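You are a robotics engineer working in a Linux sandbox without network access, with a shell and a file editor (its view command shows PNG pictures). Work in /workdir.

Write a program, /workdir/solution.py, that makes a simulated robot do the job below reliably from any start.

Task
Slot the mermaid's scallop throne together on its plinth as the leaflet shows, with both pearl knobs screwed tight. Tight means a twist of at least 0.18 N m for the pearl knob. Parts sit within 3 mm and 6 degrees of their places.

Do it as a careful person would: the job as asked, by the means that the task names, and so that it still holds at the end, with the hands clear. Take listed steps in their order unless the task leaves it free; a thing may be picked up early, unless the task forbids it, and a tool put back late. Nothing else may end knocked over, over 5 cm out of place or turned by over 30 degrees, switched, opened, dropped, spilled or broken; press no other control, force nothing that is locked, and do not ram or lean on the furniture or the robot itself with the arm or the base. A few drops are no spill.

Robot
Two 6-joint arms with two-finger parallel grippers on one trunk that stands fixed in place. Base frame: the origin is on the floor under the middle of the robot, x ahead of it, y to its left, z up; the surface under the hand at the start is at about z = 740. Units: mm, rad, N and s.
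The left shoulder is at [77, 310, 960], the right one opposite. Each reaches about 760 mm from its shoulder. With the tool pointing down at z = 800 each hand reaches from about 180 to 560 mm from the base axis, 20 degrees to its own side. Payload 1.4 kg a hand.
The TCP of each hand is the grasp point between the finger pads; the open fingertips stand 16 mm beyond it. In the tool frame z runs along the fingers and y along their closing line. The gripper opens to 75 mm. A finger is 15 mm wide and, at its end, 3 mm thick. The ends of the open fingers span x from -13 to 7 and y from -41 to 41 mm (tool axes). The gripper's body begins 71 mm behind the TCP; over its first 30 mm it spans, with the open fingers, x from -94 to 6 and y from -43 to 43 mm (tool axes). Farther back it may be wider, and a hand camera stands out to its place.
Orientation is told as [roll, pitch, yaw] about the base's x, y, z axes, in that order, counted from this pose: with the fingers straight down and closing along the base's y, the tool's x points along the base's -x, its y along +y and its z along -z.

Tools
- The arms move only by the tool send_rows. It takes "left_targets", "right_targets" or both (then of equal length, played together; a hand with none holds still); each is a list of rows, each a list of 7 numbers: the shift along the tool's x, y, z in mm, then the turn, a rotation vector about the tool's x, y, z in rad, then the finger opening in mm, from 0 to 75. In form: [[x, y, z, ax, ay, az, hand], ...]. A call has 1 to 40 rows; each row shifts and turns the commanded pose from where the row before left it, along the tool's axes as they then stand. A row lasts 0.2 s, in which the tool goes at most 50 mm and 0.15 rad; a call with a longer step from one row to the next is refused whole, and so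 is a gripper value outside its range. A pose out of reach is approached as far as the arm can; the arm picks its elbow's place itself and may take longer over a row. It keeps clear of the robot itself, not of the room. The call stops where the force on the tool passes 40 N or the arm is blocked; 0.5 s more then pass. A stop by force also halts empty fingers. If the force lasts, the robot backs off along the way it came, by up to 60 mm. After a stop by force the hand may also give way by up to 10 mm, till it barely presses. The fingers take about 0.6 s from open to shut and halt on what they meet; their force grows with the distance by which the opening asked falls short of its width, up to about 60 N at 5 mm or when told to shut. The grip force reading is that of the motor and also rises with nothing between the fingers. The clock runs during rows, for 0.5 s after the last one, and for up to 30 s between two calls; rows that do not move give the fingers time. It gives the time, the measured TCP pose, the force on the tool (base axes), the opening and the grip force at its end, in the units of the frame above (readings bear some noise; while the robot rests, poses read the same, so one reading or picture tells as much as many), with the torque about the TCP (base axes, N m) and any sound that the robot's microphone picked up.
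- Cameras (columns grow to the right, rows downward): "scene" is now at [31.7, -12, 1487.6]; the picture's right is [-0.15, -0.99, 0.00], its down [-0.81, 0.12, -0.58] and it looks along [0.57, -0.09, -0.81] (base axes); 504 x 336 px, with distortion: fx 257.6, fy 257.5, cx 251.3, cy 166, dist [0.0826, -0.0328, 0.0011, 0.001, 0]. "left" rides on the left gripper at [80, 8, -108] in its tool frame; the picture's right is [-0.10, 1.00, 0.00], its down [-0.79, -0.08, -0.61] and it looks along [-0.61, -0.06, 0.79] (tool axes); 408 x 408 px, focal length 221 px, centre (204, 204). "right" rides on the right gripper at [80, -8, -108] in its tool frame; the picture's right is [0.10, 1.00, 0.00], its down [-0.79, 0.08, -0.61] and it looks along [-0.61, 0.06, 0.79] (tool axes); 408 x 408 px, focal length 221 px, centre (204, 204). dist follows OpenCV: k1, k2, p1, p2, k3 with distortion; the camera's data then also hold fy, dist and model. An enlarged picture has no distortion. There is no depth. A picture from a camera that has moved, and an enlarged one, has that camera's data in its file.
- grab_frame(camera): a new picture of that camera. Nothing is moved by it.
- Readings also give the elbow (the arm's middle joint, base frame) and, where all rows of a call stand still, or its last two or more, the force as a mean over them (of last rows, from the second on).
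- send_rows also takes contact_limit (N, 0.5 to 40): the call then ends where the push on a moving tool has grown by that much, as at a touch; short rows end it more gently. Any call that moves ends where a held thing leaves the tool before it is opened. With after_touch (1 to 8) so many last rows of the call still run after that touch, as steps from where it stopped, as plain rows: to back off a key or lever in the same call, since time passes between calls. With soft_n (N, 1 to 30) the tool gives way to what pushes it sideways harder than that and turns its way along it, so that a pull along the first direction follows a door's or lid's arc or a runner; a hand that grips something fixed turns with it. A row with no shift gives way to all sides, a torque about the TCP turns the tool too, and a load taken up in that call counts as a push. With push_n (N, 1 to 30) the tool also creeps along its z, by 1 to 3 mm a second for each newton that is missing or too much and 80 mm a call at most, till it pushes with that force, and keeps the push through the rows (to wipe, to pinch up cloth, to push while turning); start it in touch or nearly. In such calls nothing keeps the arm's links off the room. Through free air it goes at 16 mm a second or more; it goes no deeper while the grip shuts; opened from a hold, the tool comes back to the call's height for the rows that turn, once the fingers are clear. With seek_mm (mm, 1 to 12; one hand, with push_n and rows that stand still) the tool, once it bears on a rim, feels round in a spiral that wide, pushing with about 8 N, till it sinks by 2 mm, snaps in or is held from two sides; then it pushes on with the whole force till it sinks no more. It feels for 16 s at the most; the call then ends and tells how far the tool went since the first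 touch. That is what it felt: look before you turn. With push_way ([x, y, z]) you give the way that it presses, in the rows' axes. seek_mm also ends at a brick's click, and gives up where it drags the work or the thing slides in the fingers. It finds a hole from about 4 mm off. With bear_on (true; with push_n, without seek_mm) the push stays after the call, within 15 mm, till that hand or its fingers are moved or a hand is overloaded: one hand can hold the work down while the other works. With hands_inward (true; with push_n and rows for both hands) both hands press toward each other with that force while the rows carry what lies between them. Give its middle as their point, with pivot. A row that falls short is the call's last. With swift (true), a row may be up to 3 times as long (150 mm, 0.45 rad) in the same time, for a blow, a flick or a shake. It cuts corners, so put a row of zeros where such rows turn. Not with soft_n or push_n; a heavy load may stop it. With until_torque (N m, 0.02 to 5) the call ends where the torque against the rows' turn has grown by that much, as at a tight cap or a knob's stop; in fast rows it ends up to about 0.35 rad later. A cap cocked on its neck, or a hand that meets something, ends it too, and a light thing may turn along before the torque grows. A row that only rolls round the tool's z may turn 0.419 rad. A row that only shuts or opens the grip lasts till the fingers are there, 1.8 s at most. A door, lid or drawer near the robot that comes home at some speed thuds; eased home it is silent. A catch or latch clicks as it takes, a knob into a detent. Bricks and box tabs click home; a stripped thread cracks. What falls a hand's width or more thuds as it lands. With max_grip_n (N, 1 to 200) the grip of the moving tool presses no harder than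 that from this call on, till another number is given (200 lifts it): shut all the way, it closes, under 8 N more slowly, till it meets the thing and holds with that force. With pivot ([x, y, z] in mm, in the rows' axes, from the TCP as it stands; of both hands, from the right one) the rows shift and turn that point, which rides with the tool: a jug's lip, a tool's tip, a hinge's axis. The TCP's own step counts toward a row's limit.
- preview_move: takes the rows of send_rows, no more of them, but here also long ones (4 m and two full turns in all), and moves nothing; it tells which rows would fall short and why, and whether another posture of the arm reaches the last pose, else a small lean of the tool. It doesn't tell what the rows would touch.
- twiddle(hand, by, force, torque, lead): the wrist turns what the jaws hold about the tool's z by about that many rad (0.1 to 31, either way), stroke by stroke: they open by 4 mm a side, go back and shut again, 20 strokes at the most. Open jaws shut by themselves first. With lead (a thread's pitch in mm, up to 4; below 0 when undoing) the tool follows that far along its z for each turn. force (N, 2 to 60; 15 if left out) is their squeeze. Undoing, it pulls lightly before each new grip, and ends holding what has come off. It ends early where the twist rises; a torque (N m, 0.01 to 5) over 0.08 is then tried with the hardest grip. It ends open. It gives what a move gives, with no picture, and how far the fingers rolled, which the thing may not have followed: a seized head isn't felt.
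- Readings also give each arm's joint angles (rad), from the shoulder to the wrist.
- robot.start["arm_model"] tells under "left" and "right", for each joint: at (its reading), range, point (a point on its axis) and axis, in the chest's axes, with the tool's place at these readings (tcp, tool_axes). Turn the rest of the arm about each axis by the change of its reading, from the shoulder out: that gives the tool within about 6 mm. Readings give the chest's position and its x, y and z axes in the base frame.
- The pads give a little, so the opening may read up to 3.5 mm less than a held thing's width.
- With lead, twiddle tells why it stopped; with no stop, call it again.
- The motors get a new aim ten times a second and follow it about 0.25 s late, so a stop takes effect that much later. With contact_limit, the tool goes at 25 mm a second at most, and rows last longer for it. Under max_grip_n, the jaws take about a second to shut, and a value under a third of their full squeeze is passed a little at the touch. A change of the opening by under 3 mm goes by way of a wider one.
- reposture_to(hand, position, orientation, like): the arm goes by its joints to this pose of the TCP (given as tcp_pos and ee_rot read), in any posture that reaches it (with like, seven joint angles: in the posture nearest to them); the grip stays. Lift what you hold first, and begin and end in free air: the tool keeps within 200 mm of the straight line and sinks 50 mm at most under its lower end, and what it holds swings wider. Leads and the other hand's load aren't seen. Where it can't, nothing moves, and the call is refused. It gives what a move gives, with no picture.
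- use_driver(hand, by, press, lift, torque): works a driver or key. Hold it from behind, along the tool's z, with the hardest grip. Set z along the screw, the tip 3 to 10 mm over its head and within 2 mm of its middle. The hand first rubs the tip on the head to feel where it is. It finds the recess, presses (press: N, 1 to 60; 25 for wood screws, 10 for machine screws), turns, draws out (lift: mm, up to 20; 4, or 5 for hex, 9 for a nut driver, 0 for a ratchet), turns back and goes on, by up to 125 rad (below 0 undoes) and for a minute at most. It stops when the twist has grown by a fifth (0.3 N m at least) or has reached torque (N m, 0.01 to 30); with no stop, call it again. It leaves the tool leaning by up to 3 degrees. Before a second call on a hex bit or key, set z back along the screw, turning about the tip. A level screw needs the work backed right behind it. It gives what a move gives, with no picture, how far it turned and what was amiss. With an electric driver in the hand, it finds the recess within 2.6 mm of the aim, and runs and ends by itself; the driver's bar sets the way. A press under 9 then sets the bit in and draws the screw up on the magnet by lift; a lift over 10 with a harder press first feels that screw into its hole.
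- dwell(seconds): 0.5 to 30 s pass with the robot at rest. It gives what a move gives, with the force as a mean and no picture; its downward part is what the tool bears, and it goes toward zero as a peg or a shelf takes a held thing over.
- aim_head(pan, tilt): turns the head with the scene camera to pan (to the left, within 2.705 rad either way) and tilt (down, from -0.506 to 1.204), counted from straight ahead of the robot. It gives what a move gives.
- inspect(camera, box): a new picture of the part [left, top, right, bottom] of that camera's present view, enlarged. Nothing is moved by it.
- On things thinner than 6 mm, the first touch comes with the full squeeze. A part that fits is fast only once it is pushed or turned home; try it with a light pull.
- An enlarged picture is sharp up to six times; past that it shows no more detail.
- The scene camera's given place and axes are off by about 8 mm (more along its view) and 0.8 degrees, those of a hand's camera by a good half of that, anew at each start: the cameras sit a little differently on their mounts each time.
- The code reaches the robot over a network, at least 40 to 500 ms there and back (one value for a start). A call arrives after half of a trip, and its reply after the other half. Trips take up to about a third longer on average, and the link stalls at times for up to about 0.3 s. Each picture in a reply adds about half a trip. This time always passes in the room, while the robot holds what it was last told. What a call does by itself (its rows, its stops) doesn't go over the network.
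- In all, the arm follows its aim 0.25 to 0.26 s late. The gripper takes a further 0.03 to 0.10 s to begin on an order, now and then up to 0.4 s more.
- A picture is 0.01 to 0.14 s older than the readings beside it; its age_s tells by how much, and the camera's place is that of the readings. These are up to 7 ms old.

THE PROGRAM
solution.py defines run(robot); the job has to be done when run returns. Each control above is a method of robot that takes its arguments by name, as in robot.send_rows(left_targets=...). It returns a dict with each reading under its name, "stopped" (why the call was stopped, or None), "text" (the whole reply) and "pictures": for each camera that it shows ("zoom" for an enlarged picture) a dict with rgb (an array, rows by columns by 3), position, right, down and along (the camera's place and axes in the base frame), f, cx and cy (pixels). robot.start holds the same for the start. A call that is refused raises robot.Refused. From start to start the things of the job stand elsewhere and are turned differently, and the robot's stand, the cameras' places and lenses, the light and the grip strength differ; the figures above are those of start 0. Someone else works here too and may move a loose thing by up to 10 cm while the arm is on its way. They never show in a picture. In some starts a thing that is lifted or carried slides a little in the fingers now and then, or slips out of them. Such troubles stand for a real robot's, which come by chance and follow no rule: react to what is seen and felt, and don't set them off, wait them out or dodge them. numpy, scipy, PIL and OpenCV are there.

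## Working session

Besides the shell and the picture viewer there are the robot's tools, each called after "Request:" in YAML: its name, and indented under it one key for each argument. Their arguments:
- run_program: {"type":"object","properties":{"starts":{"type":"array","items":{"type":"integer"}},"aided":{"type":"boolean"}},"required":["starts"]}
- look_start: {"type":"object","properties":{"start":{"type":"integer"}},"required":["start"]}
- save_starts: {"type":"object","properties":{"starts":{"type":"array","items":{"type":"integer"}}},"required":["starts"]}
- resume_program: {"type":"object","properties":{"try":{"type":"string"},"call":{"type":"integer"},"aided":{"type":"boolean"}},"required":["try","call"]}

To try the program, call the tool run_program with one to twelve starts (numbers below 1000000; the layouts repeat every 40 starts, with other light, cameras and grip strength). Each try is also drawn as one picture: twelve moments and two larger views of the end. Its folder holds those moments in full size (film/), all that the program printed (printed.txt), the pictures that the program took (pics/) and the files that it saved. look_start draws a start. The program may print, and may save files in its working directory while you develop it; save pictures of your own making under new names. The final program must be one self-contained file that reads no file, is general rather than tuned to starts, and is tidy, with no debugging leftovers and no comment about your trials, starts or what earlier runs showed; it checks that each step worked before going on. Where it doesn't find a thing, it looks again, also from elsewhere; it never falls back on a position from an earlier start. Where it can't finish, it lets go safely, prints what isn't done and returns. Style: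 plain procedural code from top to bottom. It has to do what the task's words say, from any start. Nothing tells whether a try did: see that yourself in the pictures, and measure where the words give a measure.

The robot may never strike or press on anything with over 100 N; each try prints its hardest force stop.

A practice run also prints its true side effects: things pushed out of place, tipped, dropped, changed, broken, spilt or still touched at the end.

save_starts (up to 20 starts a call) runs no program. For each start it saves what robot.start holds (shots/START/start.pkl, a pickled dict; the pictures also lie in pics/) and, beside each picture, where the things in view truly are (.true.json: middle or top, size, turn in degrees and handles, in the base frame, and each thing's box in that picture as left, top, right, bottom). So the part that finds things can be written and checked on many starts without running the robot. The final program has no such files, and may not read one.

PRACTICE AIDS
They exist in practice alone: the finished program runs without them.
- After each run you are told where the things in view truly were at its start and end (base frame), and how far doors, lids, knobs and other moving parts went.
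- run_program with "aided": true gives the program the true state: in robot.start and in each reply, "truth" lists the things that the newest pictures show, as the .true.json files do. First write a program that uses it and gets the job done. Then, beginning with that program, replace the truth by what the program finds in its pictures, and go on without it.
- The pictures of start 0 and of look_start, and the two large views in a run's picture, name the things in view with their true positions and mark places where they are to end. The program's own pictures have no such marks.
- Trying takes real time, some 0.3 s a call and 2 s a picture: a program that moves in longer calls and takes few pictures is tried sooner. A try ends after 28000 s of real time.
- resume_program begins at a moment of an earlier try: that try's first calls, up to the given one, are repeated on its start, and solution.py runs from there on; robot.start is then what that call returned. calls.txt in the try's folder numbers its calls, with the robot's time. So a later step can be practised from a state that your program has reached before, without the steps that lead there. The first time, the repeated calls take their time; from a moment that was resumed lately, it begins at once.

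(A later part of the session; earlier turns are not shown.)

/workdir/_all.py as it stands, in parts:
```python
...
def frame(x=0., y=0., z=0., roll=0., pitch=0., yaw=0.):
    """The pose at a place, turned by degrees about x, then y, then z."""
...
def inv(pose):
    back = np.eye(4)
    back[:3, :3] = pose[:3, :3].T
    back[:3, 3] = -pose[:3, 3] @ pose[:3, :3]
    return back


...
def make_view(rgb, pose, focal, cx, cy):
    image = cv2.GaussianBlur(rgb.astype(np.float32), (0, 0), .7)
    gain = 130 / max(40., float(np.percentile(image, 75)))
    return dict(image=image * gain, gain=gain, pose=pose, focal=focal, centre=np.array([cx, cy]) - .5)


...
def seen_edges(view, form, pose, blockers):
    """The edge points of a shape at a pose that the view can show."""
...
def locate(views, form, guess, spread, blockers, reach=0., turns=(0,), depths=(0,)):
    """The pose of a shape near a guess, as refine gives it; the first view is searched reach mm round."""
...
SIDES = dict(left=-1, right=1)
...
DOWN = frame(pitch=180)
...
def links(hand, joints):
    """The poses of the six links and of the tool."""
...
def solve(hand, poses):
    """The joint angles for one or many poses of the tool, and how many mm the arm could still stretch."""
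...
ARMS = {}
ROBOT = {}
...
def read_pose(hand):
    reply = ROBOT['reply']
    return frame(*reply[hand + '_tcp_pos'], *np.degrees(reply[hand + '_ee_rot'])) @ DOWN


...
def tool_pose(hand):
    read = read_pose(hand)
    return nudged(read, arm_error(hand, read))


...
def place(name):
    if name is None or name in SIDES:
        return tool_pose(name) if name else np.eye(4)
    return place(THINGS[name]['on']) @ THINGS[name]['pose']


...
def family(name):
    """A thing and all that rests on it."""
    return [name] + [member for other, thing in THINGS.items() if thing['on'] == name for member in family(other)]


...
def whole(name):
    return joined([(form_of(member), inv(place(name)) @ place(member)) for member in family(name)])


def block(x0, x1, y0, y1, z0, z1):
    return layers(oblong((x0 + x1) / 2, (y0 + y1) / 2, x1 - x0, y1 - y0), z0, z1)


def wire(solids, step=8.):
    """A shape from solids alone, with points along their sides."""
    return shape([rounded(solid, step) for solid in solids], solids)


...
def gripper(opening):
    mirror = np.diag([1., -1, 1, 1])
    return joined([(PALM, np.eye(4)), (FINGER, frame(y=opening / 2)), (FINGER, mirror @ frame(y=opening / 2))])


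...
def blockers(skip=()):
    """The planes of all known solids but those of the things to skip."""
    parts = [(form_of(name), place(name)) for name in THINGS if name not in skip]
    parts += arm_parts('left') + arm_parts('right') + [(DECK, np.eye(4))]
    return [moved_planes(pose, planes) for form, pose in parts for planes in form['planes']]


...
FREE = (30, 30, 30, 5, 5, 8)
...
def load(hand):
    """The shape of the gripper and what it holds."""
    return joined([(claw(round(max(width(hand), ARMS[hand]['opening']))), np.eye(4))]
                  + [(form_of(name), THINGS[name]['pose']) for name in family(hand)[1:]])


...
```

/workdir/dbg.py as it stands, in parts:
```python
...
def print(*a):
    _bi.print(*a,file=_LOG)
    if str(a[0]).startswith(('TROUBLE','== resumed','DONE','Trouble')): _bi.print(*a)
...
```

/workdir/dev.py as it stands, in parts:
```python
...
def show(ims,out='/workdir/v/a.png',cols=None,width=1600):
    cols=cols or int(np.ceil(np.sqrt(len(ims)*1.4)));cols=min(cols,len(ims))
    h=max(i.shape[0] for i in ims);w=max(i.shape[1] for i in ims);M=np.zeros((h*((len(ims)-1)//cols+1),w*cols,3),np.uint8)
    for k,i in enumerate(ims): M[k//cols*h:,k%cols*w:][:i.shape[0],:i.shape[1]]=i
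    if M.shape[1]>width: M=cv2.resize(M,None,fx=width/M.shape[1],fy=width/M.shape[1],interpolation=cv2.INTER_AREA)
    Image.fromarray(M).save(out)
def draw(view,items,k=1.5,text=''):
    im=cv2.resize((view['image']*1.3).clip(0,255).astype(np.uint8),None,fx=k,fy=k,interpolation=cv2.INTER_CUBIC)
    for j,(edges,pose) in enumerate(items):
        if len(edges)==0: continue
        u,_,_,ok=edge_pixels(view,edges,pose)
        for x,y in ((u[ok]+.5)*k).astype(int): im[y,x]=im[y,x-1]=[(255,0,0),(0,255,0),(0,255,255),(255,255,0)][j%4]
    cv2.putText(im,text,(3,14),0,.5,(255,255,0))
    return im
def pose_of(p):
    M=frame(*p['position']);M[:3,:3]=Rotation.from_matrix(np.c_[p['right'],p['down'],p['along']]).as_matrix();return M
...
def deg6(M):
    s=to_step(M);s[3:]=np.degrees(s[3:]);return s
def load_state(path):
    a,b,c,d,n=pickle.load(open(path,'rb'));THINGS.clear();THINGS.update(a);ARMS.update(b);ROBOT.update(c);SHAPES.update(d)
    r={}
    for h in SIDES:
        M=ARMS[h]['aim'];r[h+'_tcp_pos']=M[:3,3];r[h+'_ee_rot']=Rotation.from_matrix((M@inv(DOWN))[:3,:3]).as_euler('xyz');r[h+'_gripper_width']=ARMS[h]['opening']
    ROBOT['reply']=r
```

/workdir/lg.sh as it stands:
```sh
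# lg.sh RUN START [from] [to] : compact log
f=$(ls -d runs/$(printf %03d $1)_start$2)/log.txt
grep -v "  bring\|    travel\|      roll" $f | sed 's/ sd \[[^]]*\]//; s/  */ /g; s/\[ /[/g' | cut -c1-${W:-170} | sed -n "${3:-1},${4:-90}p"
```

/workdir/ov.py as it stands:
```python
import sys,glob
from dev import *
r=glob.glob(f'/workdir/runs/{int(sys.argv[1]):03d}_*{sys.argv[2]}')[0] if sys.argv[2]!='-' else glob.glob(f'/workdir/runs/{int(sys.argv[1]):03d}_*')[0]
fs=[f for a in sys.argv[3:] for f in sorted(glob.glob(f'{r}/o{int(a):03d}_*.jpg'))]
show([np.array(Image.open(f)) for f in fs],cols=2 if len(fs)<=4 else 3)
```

View /workdir/v/a.png

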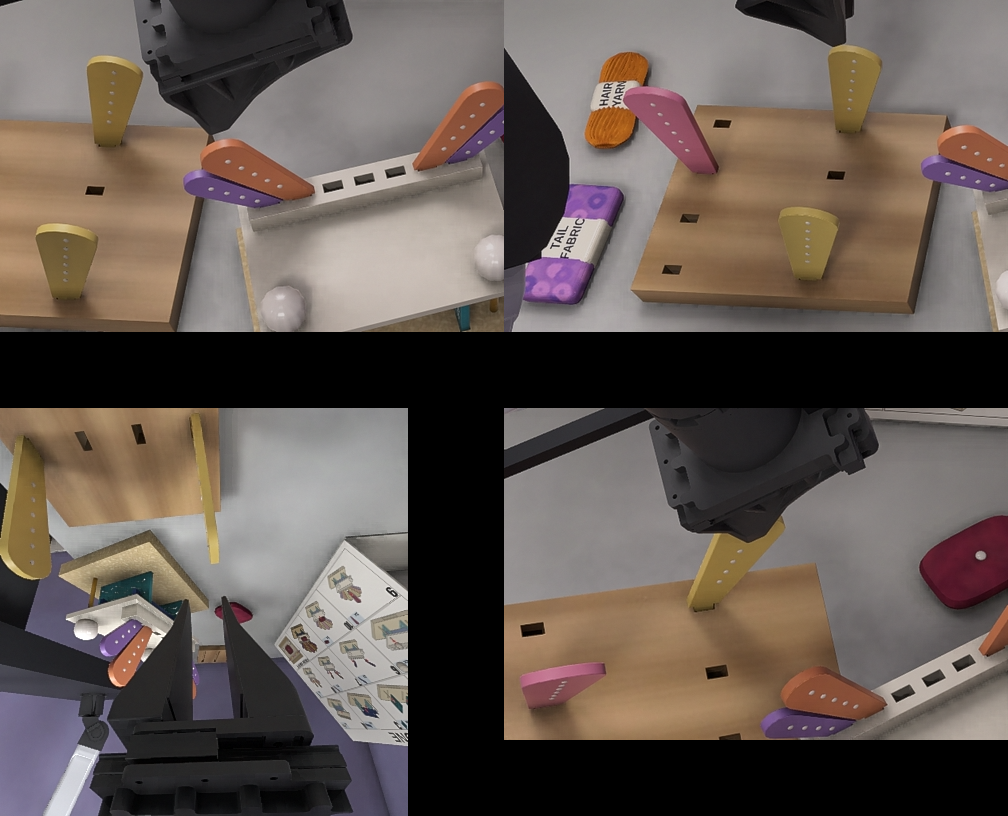

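```bash
cd /workdir; sh lg.sh 31 2 1 900 | grep -v "spot \|remeasure\|in_hand\|gauged\|sight.*True\|wiggled\|at grip\|taken\|== state\|^STEP" | cut -c1-190 | head -70; python3 - <<'E'
from dev import *
import glob
fs=['runs/031_start0/o056_0.jpg']
show([np.array(Image.open(f).convert('RGB')) for f in fs],cols=1)
E
```

```text
PLAN [434. -72.] -29.999999999999996 [-120. 45.] -99.41494034663836
TAKE [36s #13] knob 1 right tilt 15 reach [39.1]
TAKE [71s #28] knob 2 right tilt 0 reach [73.]
DRAG [104s #44] rib rack from [588.2 128.3] -99 to [462.6 178.9] -99
 dragged [136s #60] [471.5 172.3] -103 o4
DRAG [136s #60] plinth from [525.9 -188.7] -95 to [425.9 -102.7] -54
 dragged [165s #75] [412.8 -119.1] -69 o5
DRAG [165s #75] plinth from [412.8 -119.1] -69 to [438.7 -69.2] -34
 dragged [195s #90] [434.5 -64.4] -32 o6
TAKE [195s #90] cushion left tilt 35 reach [11.6]
 sight left False share [78] err [4.6 -9.6 -10.5] [0. 3.4 0.5] o7
TAKE [228s #107] panel 1 right tilt 0 reach [58.2]
PLACED [282s #137] panel 1 [-0.7 0.3 -0.4] [-0.3 0.1 0.2] 
TAKE [282s #137] panel 2 right tilt 10 reach [27.8]
PLACED [339s #167] panel 2 [-0.3 0. -0.3] [0.3 0.2 0.2] 
TAKE [339s #167] rail 1 right tilt 10 reach [65.]
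PLACED [426s #214] rail 1 [0.5 0.5 -0.9] [0.2 -0. -0.6] 
TAKE [426s #214] rail 2 right tilt 0 reach [72.4]
PLACED [467s #243] rail 2 [-0.2 0.3 -0.5] [-0.6 -0. -0.4] 
TAKE [467s #243] seat right tilt 20 reach [119.9]
 sight right False share [0] err [4. -15.6 0.8] [-1.6 -1.9 0.7] o30
 sight right False share [0] err [4.2 -17.1 1.1] [-1.3 -2. 0.7] o32
 sight right False share [0] err [4.1 -17. 1. ] [-1.2 -2.1 0.7] o34
 sight right False share [0] err [2.7 -15.1 0.3] [-1.4 -2.2 1. ] o36
PLACED [541s #296] seat [-0.3 -0.4 -1.2] [0.9 0.3 0.4] 
TAKE [541s #296] knob 1 right tilt 0 reach [66.6]
 sight right False share [85] err [0.4 -16.3 -0.7] [-1.3 -1.1 1.4] o40
TAKE [687s #364] knob 2 right tilt 0 reach [70.4]
 sight right False share [95] err [2.4 -17.8 0.5] [-1.4 -1.4 1.2] o44
PLACED [1123s #659] seat [-0.4 0.6 -0. ] [-0. -0. 0.2] 
TAKE [1123s #659] purple 1 left tilt 40 reach [16.9]
 sight left False share [81] err [8.4 -9.7 -14.7] [0.9 3.6 0. ] o53
PLACED [1172s #688] purple 1 [1.1 0.1 0.3] [-0.8 1.2 -0.6] 
TAKE [1172s #688] purple 2 left tilt 5 reach [43.]
PLACED [1221s #717] purple 2 [0.6 -0.2 1.2] [0.1 2.7 0.7] 
TAKE [1221s #717] orange 1 left tilt 35 reach [32.3]
 sight left False share [49] err [6. -14.6 -2.6] [-0.9 3.9 1.3] o63
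 FAIL approach the left camera does not find the rib rack share [49]
 FAIL take the left camera does not find the rib rack share [49]
Trouble: the left camera does not find the rib rack
LOOK [1226s #720]
 >> 723 send_rows None ['left hand out of reach, approached as far as the arm can: row 7 (row 7: joint 4 at its end (1 is at the shoulder); short by 7.0 mm and 0.0 rad)']
 >> 724 send_rows None ['left hand out of reach, approached as far as the arm can: row 6 (row 6: joint 4 at its end (1 is at the shoulder); short by 13.0 mm and 0.035 rad
 FAIL travel the left arm was stopped on its way -
Trouble: the left arm was stopped on its way
LOOK [1234s #724]
 >> 727 send_rows None ['left hand out of reach, approached as far as the arm can: row 2 (row 2: joint 4 at its end (1 is at the shoulder); short by 7.0 mm and 0.0 rad)']
 >> 728 send_rows None ['left hand out of reach, approached as far as the arm can: row 8 (row 8: joint 4 at its end (1 is at the shoulder); short by 12.0 mm and 0.035 rad
 FAIL travel the left arm was stopped on its way -
Trouble: the left arm was stopped on its way
LOOK [1239s #728]
TAKE [1245s #734] orange 1 left tilt 35 reach [32.5]
 sight left False share [48] err [6. -14.7 -2.7] [-1. 3.8 1.3] o64
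 FAIL approach the left camera does not find the rib rack share [48]
 FAIL take the left camera does not find the rib rack share [48]
Trouble: the left camera does not find the rib rack
LOOK [1252s #737]
 >> 740 send_rows None ['left hand out of reach, approached as far as the arm can: row 8 (row 8: joint 4 at its end (1 is at the shoulder); short by 6.0 mm and 0.0 rad)']
 >> 741 send_rows None ['left hand out of reach, approached as far as the arm can: row 6 (row 6: joint 4 at its end (1 is at the shoulder); short by 24.0 mm and 0.07 rad)
 FAIL travel the left arm was stopped on its way -
Trouble: the left arm was stopped on its way
TROUBLE [1260s #741] Trouble('the attempts are used up')
Traceback (most recent call last):
 File "solution.py", line 2085, in run
 ROBOT['step']=k;print('STEP',k,STEPS[k][0].__name__,*STEPS[k][1:]);persist(*STEPS[k]);ROBOT['step']=k+1;dump(f'{k+1:02d}')
 ~~~~~~~^^^^^^^^^^^
 File "solution.py", line 1951, in persist
 raise Trouble('the attempts are used up')
<run_path>.Trouble: the attempts are used up
```

View /workdir/v/a.png

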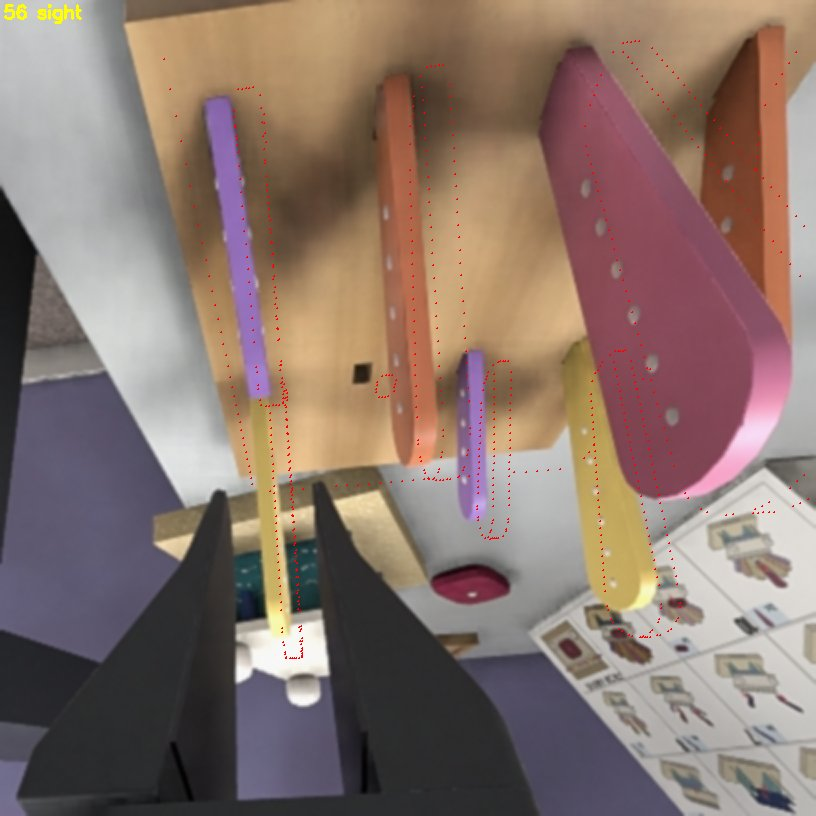

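```bash
cd /workdir; cat dev.py; sed -n '/STEP 4 fit rail 1/,$p' runs/031_start3/log.txt | sed 's/ sd \[[^]]*\]//; s/  */ /g; s/\[ /[/g' | cut -c1-170 | head -75
```

```text
"""dev helper: load src pieces into one namespace"""
import glob,pickle,os
os.environ.setdefault('OMP_NUM_THREADS','1')
_src=''.join(open(f).read() for f in sorted(glob.glob('/workdir/src/[a-y]_*.py')))
exec(compile(_src,'/workdir/_all.py','exec'),globals())
open('/workdir/_all.py','w').write(_src)
from PIL import Image
np.set_printoptions(precision=2,suppress=True,linewidth=200)
def show(ims,out='/workdir/v/a.png',cols=None,width=1600):
    cols=cols or int(np.ceil(np.sqrt(len(ims)*1.4)));cols=min(cols,len(ims))
    h=max(i.shape[0] for i in ims);w=max(i.shape[1] for i in ims);M=np.zeros((h*((len(ims)-1)//cols+1),w*cols,3),np.uint8)
    for k,i in enumerate(ims): M[k//cols*h:,k%cols*w:][:i.shape[0],:i.shape[1]]=i
    if M.shape[1]>width: M=cv2.resize(M,None,fx=width/M.shape[1],fy=width/M.shape[1],interpolation=cv2.INTER_AREA)
    Image.fromarray(M).save(out)
def draw(view,items,k=1.5,text=''):
    im=cv2.resize((view['image']*1.3).clip(0,255).astype(np.uint8),None,fx=k,fy=k,interpolation=cv2.INTER_CUBIC)
    for j,(edges,pose) in enumerate(items):
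        if len(edges)==0: continue
        u,_,_,ok=edge_pixels(view,edges,pose)
        for x,y in ((u[ok]+.5)*k).astype(int): im[y,x]=im[y,x-1]=[(255,0,0),(0,255,0),(0,255,255),(255,255,0)][j%4]
    cv2.putText(im,text,(3,14),0,.5,(255,255,0))
    return im
def pose_of(p):
    M=frame(*p['position']);M[:3,:3]=Rotation.from_matrix(np.c_[p['right'],p['down'],p['along']]).as_matrix();return M
def view_of(p): return make_view(p['rgb'],pose_of(p),p['f'],p['cx'],p['cy'])
def deg6(M):
    s=to_step(M);s[3:]=np.degrees(s[3:]);return s
def load_state(path):
    a,b,c,d,n=pickle.load(open(path,'rb'));THINGS.clear();THINGS.update(a);ARMS.update(b);ROBOT.update(c);SHAPES.update(d)
    r={}
    for h in SIDES:
        M=ARMS[h]['aim'];r[h+'_tcp_pos']=M[:3,3];r[h+'_ee_rot']=Rotation.from_matrix((M@inv(DOWN))[:3,:3]).as_euler('xyz');r[h+'_gripper_width']=ARMS[h]['opening']
    ROBOT['reply']=r
STEP 4 fit rail 1
TAKE [353s #165] rail 1 right tilt 0 reach [90.9]
 travel [361s #166] right [1.1 -0.7 1.1 0.4 0.1 -0.4]
 spot plate rack share [94] [371.7 -408.5] -91.1
 sight right True share [86] err [-1.5 -2.2 -1.7] [0.2 0.7 -0.3] 
 remeasure rail 1 True share [77 88] [-0.2 0.3 0. 0.7 0.3 0. ] o19
 at grip [366s #171] [-1.1 -0.9 -0.2 -0.2 -0.2 0.2]
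 taken [369s #173] width 5.3
 travel [382s #175] right [0.9 0.5 -1.6 -0. -0.2 0.2]
 spot plinth share [85] [289. -31.8] -64.7
 sight right True share [80] err [4.5 -8.2 -3. ] [-1.8 -0.7 -0.4] 
 in_hand rail 1 [77. 0.] [-1. 0.1 3.9 -0. 0.7 -0.3] o20
 gauged [382s #177] [1.4 -1.9 58. ] [-7.8 0.8 -0.1]
 bring 178 F [0. 0. 0.] want [2. -3. 48.4] miss [0. 0.9 -2. ] ang [-8.1 0.5 0. ] lag [1.3 1.3 0.5]
 bring 179 F [0. 0. 0.] want [2. -3. 39.4] miss [0.5 -1.1 2.6] ang [-8.3 -0.1 0. ] lag [0.7 0.5 -2.1]
 spot plinth share [87] [289.2 -31.7] -64.6
 sight right True share [77] err [4. -8.2 -3.6] [-2. -0.5 -0.2] 
 in_hand rail 1 [80. 0.] [0. 0. 0.1 0.1 0.1 -0. ] o21
 gauged [386s #181] [2.7 -3.5 41.3] [-8.2 -0. 0.2]
 bring 182 F [0. 0. 0.] want [2. -3. 35.4] miss [0.8 0.7 -1. ] ang [-7.9 -0.2 0.2] lag [1.5 0.1 -1.1]
 bring 183 F [0. 0. 0.] want [2. -3. 33.9] miss [0. 1.2 -0.8] ang [-7.6 0.1 0.2] lag [2.4 0.5 -0.3]
 bring 184 F [0. 0. -3.] want [2. -0. 30.] miss [-2.2 6. -8. ] ang [-6.3 0.2 -0.1] lag [0.9 1.6 0.2]
 bring 185 F [0. 0. -2.] want [2. 3. 15.] miss [-0.7 1.3 -5.8] ang [0.6 0. -0.1] lag [0.9 0.9 0.9]
 bring 186 F [0. 0. -2.] want [-0. 3. 4.] miss [-0. 1.3 -2.9] ang [0.5 0. -0.1] lag [1.2 0.2 -1.9]
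 wiggled [-0.2 1.9 -5.2] [0.7 0.1 -0.3]
 spot plinth share [71] [288.9 -31.6] -64.7
 sight right True share [61] err [4.5 -7. -2.4] [-2.7 -1. 0. ] 
 in_hand rail 1 [82. 0.] [-0.1 0.1 0.1 0.1 -0.5 -0.2] o22
 gauged [397s #189] [0.5 0.3 -4.6] [0.3 0.5 0.1]
 bring 190 F [0. 0. 0.] want [0.5 0.3 -4.6] miss [-1.2 -0.8 1.3] ang [0.2 0.7 -0. ] lag [1.3 1.2 -1.6]
 bring 192 F [0. 0. 0.] want [-2. -3. 48.4] miss [1.1 0.3 2.4] ang [-7.6 -0.5 -0. ] lag [1.5 1.4 3.1]
 bring 193 F [0. 0. 0.] want [-2. -3. 39.4] miss [0.8 -1.9 4.5] ang [-8.6 -0.3 -0. ] lag [0.3 0.1 -1.4]
 spot plinth share [83] [289.4 -31.7] -64.8
 sight right True share [78] err [5.4 -8.7 -2.8] [-1.9 -0.6 -0.5] 
 in_hand rail 1 [82. 0.] [0.1 -0.1 0. -0.1 0.2 0.2] o23
 gauged [405s #195] [-2.4 -4.9 44.3] [-8.5 -0.8 -0.4]
 bring 196 F [0. 0. 0.] want [-2. -3. 35.4] miss [-0.7 1.2 -2.6] ang [-7.9 0.5 -0. ] lag [1.2 1. 1.2]
 bring 197 F [0. 0. 0.] want [-2. -3. 33.9] miss [0.2 0.4 -1.3] ang [-8. 0.2 -0.1] lag [1.7 0.9 2.5]
 bring 198 F [0. 0. -3.] want [-2. -0. 30.] miss [0.8 5.6 -4.6] ang [-6.6 -0.1 0.1] lag [1.2 -0.6 -0.4]
 bring 199 F [0. 0. -2.] want [-2. 3. 15.] miss [1.5 3. -1.7] ang [0.1 -0.2 -0.3] lag [2.9 0.1 -0.3]
 bring 200 F [3. -0. -4.] want [5. 3. 13.] miss [2.7 1.7 -1.2] ang [0.5 -1. 0. ] lag [-4.4 16.8 -4.9]
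 bring 201 F [-3. 0. -4.] want [-5. 3. 13.] miss [-2.5 2. -3.2] ang [0.7 0.6 0.1] lag [1.5 -16.4 -2.8]
 bring 202 F [0. 0. -2.] want [-0. 3. 4.] miss [-1. 1.8 -1.2] ang [0.6 0. 0.3] lag [0.5 1.6 -0.7]
 wiggled [0.2 1.3 -4.4] [0.2 -0.2 -0.1]
 spot plinth share [69] [288.9 -31.6] -64.7
 sight right True share [58] err [5. -7. -2.6] [-2.7 -0.9 -0.3] 
 in_hand rail 1 [86. 0.] [-0.1 0.1 0.2 0.1 -0.2 -0. ] o24
 gauged [424s #205] [1. 0.2 -4.7] [0.1 0.2 -0.2]
 bring 206 F [0. 0. 0.] want [1. 0.2 -4.7] miss [-0.9 -0.7 0.7] ang [0. 0.5 -0.1] lag [0.8 1.3 1.8]
 bring 208 F [0. 0. 0.] want [2. -3. 48.4] miss [0.2 0.2 1.9] ang [-7.7 -0.4 -0.2] lag [1.4 1.7 2.9]
 bring 209 F [0. 0. 0.] want [2. -3. 39.4] miss [1.1 -0.4 4.7] ang [-8.4 -0.4 -0. ] lag [1.6 0.8 -1.8]
 spot plinth share [85] [289.1 -31.6] -64.6
 sight right True share [75] err [5.9 -8.9 -3.4] [-1.9 -0.3 -0.3] 
 in_hand rail 1 [82. 0.] [0. -0.1 0. -0. -0.1 0.1] o25
 gauged [432s #211] [1.9 -2.8 43.5] [-8. -1.3 -0.1]
 bring 212 F [0. 0. 0.] want [2. -3. 35.4] miss [0.4 0.5 -0.5] ang [-7.9 -0.2 0.2] lag [2.1 0.8 -1.3]
 bring 213 F [0. 0. 0.] want [2. -3. 33.9] miss [0.2 0.8 -1.3] ang [-7.8 0.4 -0.2] lag [3. 0.7 0. ]
 bring 214 F [0. 0. -3.] want [2. -0. 30.] miss [-1. 4.5 -6.3] ang [-6.8 0.3 -0.2] lag [0.9 0.4 -1.2]
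 bring 215 F [0. 0. -2.] want [2. 3. 15.] miss [0.3 1.5 -4.1] ang [-0.4 0.2 -0.3] lag [2.5 0.3 -0.5]
 bring 216 F [-3. -0. -4.] want [-5. 3. 13.] miss [-2. 2.8 -3.2] ang [0.6 0.9 -0.2] lag [3.7 -16.5 -5.3]
 bring 217 F [0. 0. -2.] want [-0. 3. 4.] miss [-3.3 2. 5. ] ang [0.2 0.4 0. ] lag [1.1 3.6 -9.6]
 wiggled [-2.2 1.7 8.8] [-0.3 0.5 -0.2]
 bring 219 F [0. 0. 0.] want [-2.2 1.7 8.8] miss [-0.2 -1. 1.8] ang [-0.7 0.6 -0.1] lag [2.3 0.5 -1.8]
 bring 221 F [0. 0. 0.] want [-2. -3. 48.4] miss [0.4 -0.1 1.5] ang [-7.8 -0.1 0.1] lag [1.8 1. 2.4]
 bring 222 F [0. 0. 0.] want [-2. -3. 39.4] miss [-0.1 -0.5 3.7] ang [-8.4 -0.2 -0.3] lag [1.4 1.1 -1.3]
 spot plinth share [84] [289.5 -31.7] -64.8
 sight right True share [77] err [5.3 -9.2 -2.6] [-1.7 -0.8 -0.6] 
 in_hand rail 1 [83. 0.] [-0. 0. 0. -0. -0.1 -0. ] o26
 gauged [453s #224] [-1.8 -2.9 43.7] [-9. -0.2 -0.3]
 bring 225 F [0. 0. 0.] want [-2. -3. 35.4] miss [0.7 0.6 -0.7] ang [-8. 0.2 0.2] lag [2.3 0.6 -0.6]
 bring 226 F [0. 0. 0.] want [-2. -3. 33.9] miss [-0.4 0.3 0.4] ang [-7.9 0.3 0.2] lag [2.4 1. -1. ]
 bring 227 F [0. 0. -3.] want [-2. -0. 30.] miss [-0.7 3.9 -5.1] ang [-7.1 -0.1 -0.1] lag [0. 0.4 -3.4]
 bring 228 F [0. 0. -2.] want [-2. 3. 15.] miss [0.6 1.2 -4. ] ang [-0.2 -0.4 0.1] lag [1.7 0.4 -1.6]
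 bring 229 F [3. 0. -4.] want [5. 3. 13.] miss [7.3 1. -4.4] ang [0.3 -1.8 0.1] lag [-2.3 12.9 -5.4]
 bring 230 F [0. 0. -2.] want [-0. 3. 4.] miss [4.7 -0.6 4.6] ang [-0.1 -1.1 -0.4] lag [1.6 -3.6 -10.4]
```

```bash
cd /workdir; python3 ov.py 31 start3 20 22
```

```text
(no output)
```

View /workdir/v/a.png

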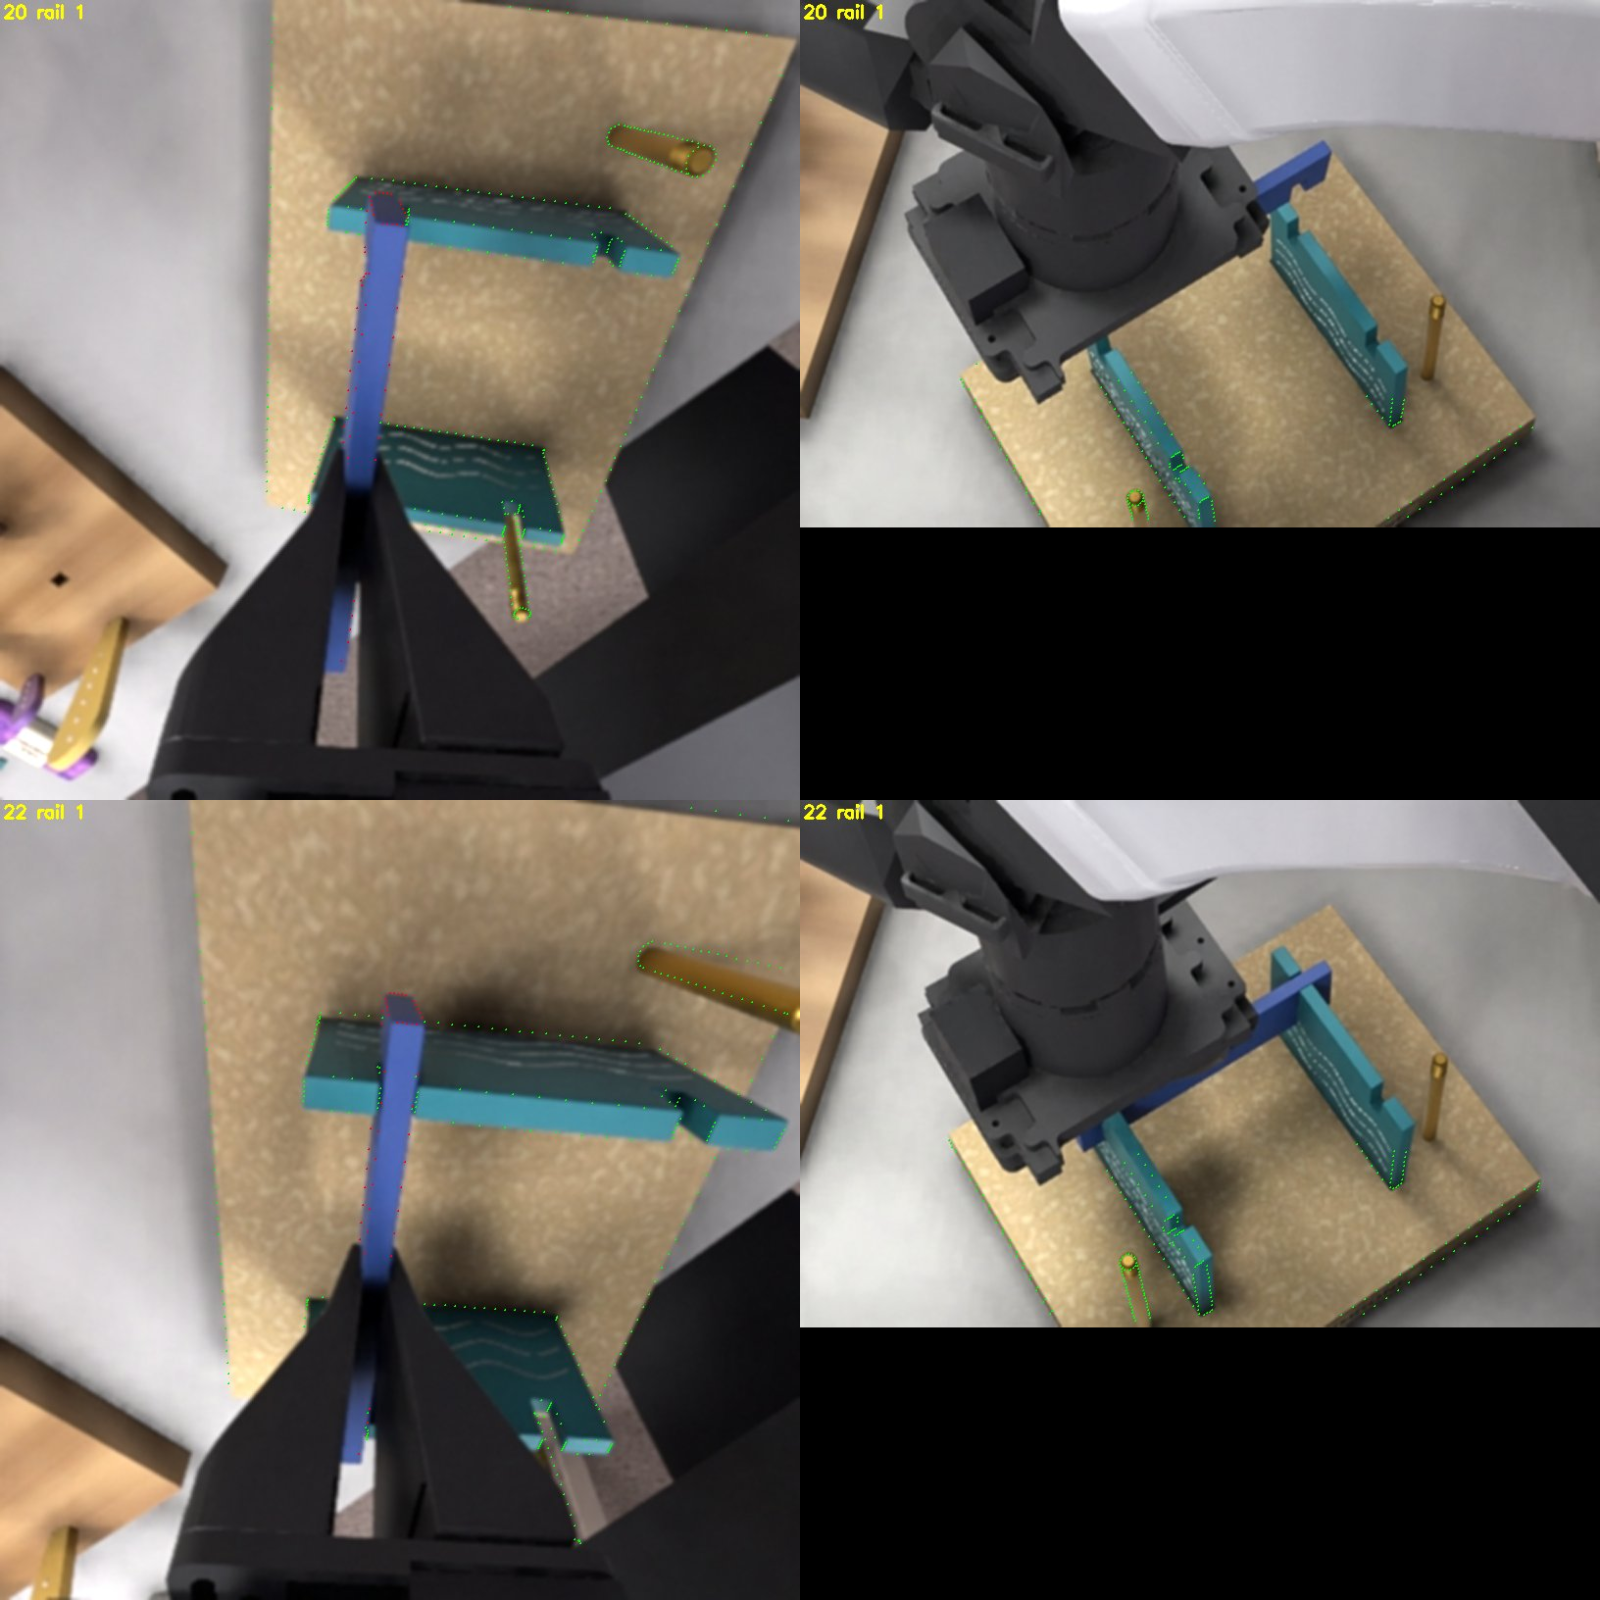

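```bash
cd /workdir; cat runs/031_start0/pics/967_zoom.json; echo; ls runs/031_start0/pics | wc -l; head -12 runs/031_start0/calls.txt | cut -c1-150; ls runs/031_start0/pics | sort -n | head -20 | tr '\n' ' '
```

```text
{"position": [28.5, -11.2, 1483.9], "right": [-0.1488, -0.9889, 0.0], "down": [-0.8321, 0.1252, -0.5403], "along": [0.5343, -0.0804, -0.8414], "f": 1086.3, "cx": 705.1, "cy": 126.2, "age_s": 0.022}
384
1 2.6 s send_rows
2 5.9 s send_rows
3 7.0 s aim_head
4 7.1 s grab_frame
5 7.2 s inspect
6 7.4 s inspect
7 7.6 s inspect
8 23.0 s send_rows
9 23.1 s inspect
10 27.2 s send_rows
11 30.5 s send_rows
12 30.6 s inspect
000_left.json 000_left.png 000_right.json 000_right.png 000_scene.json 000_scene.png 005_scene.json 005_scene.png 006_zoom.json 006_zoom.png 007_zoom.json 007_zoom.png 008_zoom.json 008_zoom.png 011_zoom.json 011_zoom.png 015_zoom.json 015_zoom.png 019_zoom.json 019_zoom.png 
```

```bash
cd /workdir; cat > m25.py <<'E'
from dev import *
import json,sys,dev
def pic(f):
    p=json.load(open(f));p['rgb']=np.array(Image.open(f[:-4]+'png').convert('RGB'));return p
def at_state(run,state,hand):
    load_state(f'runs/{run}/state_{state}.pkl')
    side=SIDES[hand];nominal=frame(79.6,-7.9*side,-107.9,-37.75,0,90-5.6*side)
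    want=ARMS[hand]['aim']@nominal
    fs=glob.glob(f'runs/{run}/pics/*zoom.json')
    f=min(fs,key=lambda f:np.linalg.norm(np.array(json.load(open(f))['position'])-want[:3,3]))
    p=pic(f);M=pose_of(p)@inv(nominal);r=ROBOT['reply'];r[hand+'_tcp_pos']=M[:3,3];r[hand+'_ee_rot']=Rotation.from_matrix((M@inv(DOWN))[:3,:3]).as_euler('xyz')
    return make_view(p['rgb'],tool_pose(hand)@ARMS[hand]['mount'],p['f'],p['cx'],p['cy'])
if __name__=='__main__':
  ims=[]
  for run,state in (('031_start0','trouble691'),('031_start2','trouble720')):
    view=at_state(run,state,'left');name='rib rack';anchor=place(name);form=whole(name);hiding=[blockers(family(name))]
    for search in [(14, (-3, 0, 3), (-6, 0, 6)), (50, (-8, -4, 0, 4, 8), (-25, -12, 0, 12, 25))]:
        pose=locate([view],form,anchor,FREE,hiding,*search)[0]
        pose,sh,sp=locate([view],form,pose,FREE,hiding)
        print(run,sh,sp,deg6(inv(anchor)@pose))
        low=dict(form,edges=form['edges'][form['edges'][:,2]<35])
        p2,s2,sp2=locate([view],low,pose,FREE,hiding);print('  low',len(seen_edges(view,low,pose,hiding[0])),s2,sp2,deg6(inv(pose)@p2))
    ims+= [draw(view,[(seen_edges(view,form,pose,hiding[0]),pose)],2),draw(view,[(seen_edges(view,form,p2,hiding[0]),p2)],2)]
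  show(ims,cols=2)
E
python3 m25.py | head -20
```

```text
031_start0 [0.41] [0.13 0.07 0.12 0.06 0.08 0.03] [  1.07  -8.2  -11.24  -2.03  -0.48   0.23]
  low 308 [0.6] [0.14 0.1  0.16 0.16 0.1  0.06] [ 0.21  0.08  0.72  0.49  1.68 -0.22]
031_start0 [0.49] [0.09 0.06 0.08 0.05 0.05 0.04] [  3.05  -7.11 -11.22  -1.32   2.05   0.24]
  low 296 [0.68] [0.13 0.09 0.14 0.12 0.08 0.06] [-1.22 -0.92  1.02 -0.06 -0.07 -0.23]
031_start2 [0.48] [0.11 0.07 0.09 0.05 0.05 0.04] [-0.64  1.3  -1.71  0.29  0.32  0.33]
  low 255 [0.83] [0.22 0.1  0.17 0.15 0.14 0.09] [-0.55 -0.18  0.07 -0.3  -0.19 -0.38]
031_start2 [0.48] [0.11 0.07 0.09 0.05 0.05 0.04] [-0.64  1.3  -1.71  0.29  0.32  0.33]
  low 255 [0.83] [0.22 0.1  0.17 0.15 0.14 0.09] [-0.55 -0.18  0.07 -0.3  -0.19 -0.38]
```

View /workdir/v/a.png

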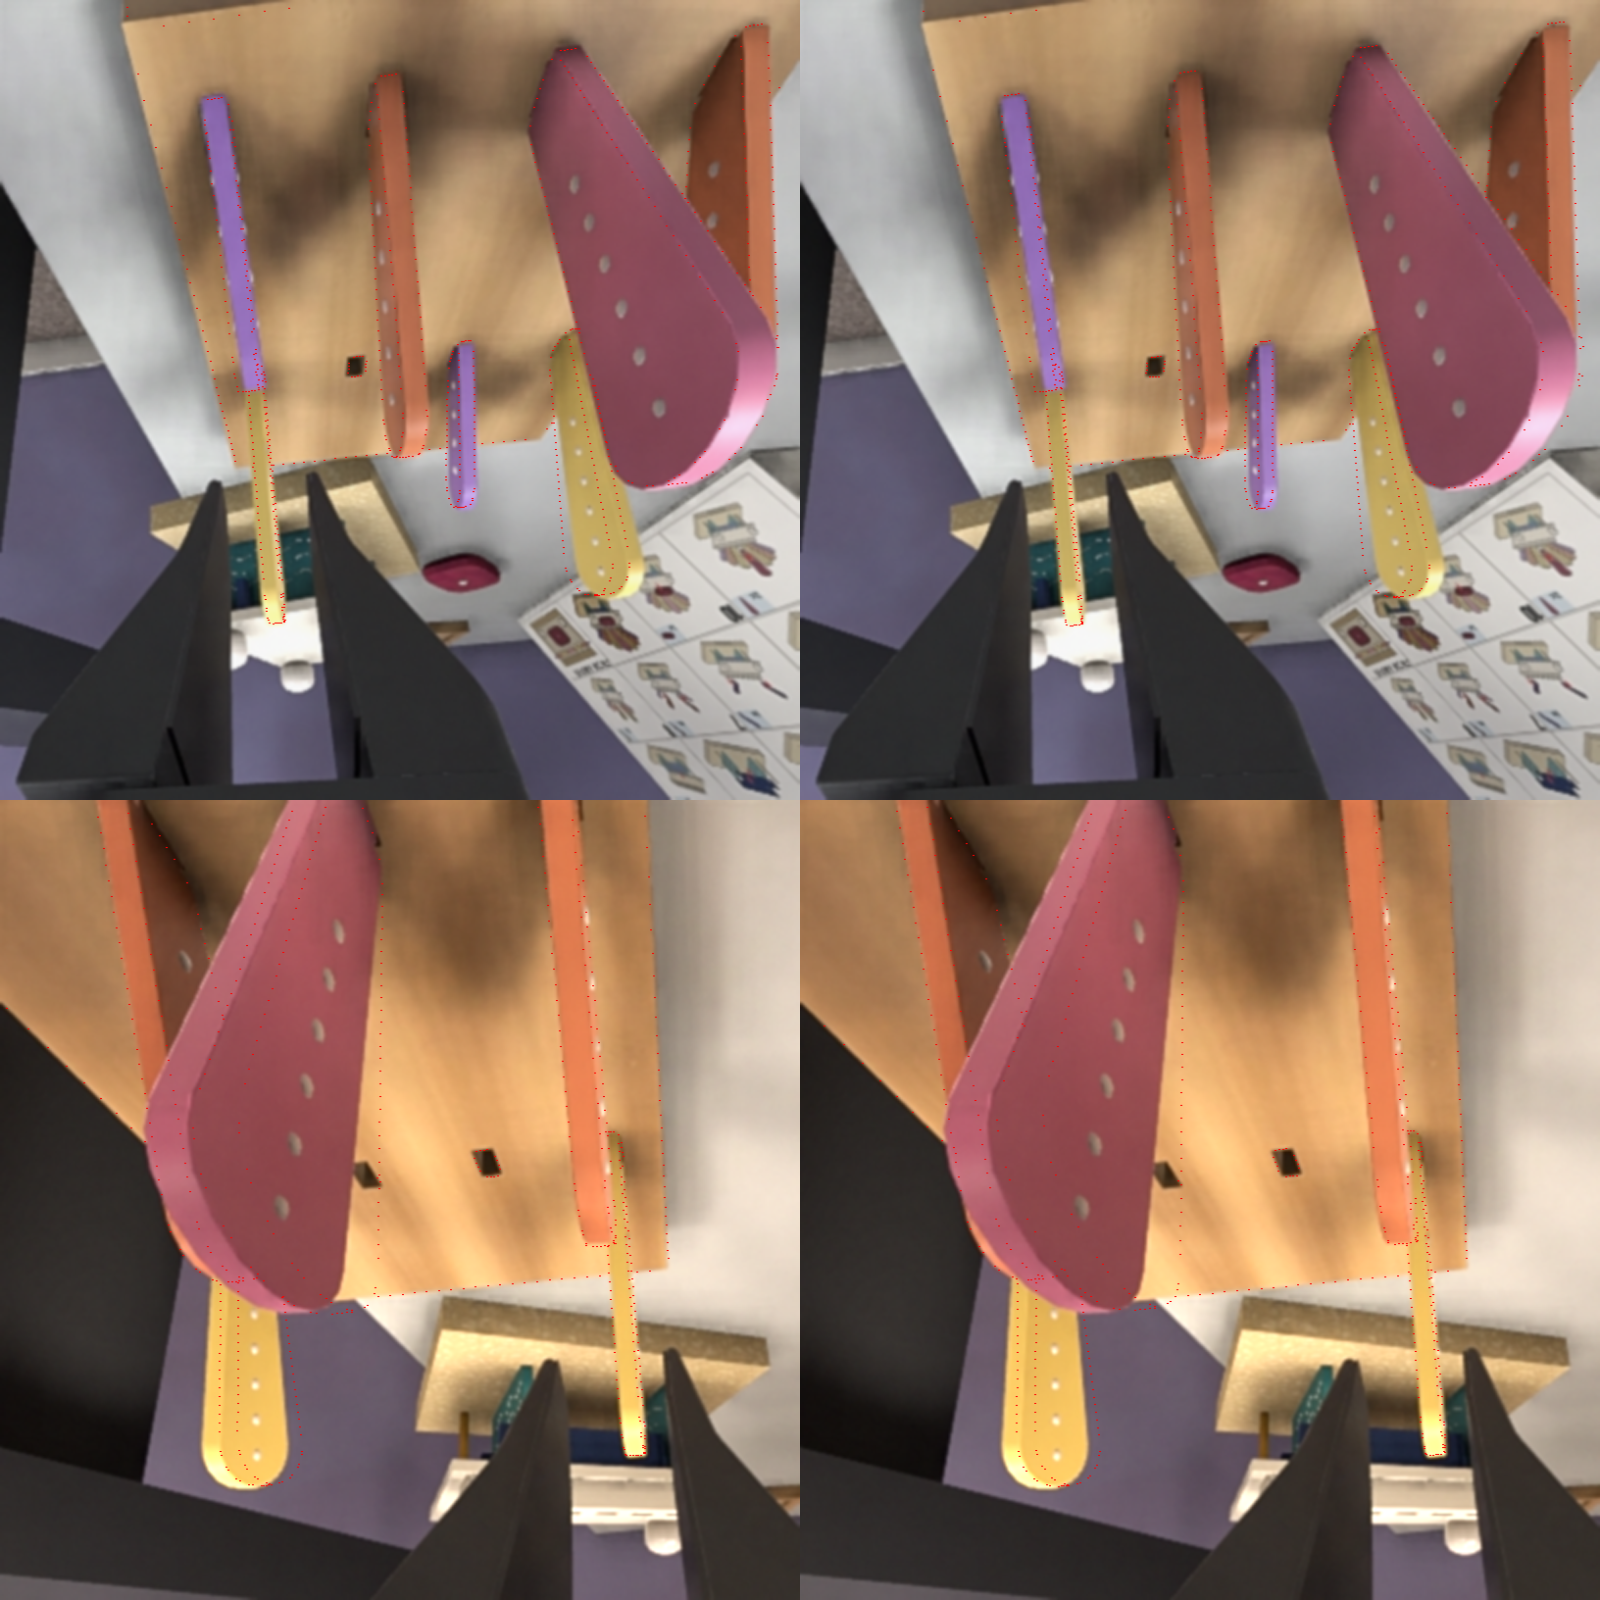

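```bash
cd /workdir; cat > m26.py <<'E'
from m25 import *
ims=[]
def parts(hand):
    P=links(hand,solve(hand,read_pose(hand))[0])
    A=wire([block(-40,330,-45,45,-40,105)],6.)
    B=wire([np.vstack([block(-40,40,-42,42,-40,75),block(200,275,-32,32,28,92)])],4.)
    C=wire([block(-30,105,-36,36,-32,32)],4.)
    return [(A,P[2]),(B,P[2]),(C,P[3]),(gripper(6),tool_pose(hand))]
for run,state,hand,picks in (('031_start3','03','right',(.2,.5,.52)),('031_start0','19','left',(.83,.88,.93))):
    load_state(f'runs/{run}/state_{state}.pkl')
    fs=sorted(glob.glob(f'runs/{run}/pics/*zoom.json'),key=lambda f:int(f.split('/')[-1].split('_')[0]))
    J=[json.load(open(f)) for f in fs]
    pairs=[k for k in range(len(fs)-1) if J[k]['position'][2]>1400 and J[k+1]['position'][2]<1400 and J[k]['f']<1100]
    side=SIDES[hand];nominal=frame(79.6,-7.9*side,-107.9,-37.75,0,90-5.6*side)
    for q in picks:
        k=pairs[int(q*len(pairs))];p=pic(fs[k]);M=pose_of(pic(fs[k+1]))@inv(nominal);r=ROBOT['reply'];r[hand+'_tcp_pos']=M[:3,3];r[hand+'_ee_rot']=Rotation.from_matrix((M@inv(DOWN))[:3,:3]).as_euler('xyz')
        v=make_view(p['rgb'],ROBOT['head'],p['f'],p['cx'],p['cy'])
        ims.append(draw(v,[(seen_edges(v,f,P,[]),P) for f,P in parts(hand)],1.5))
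show(ims,cols=2)
E
python3 m26.py | head
```

```text
(no output)
```

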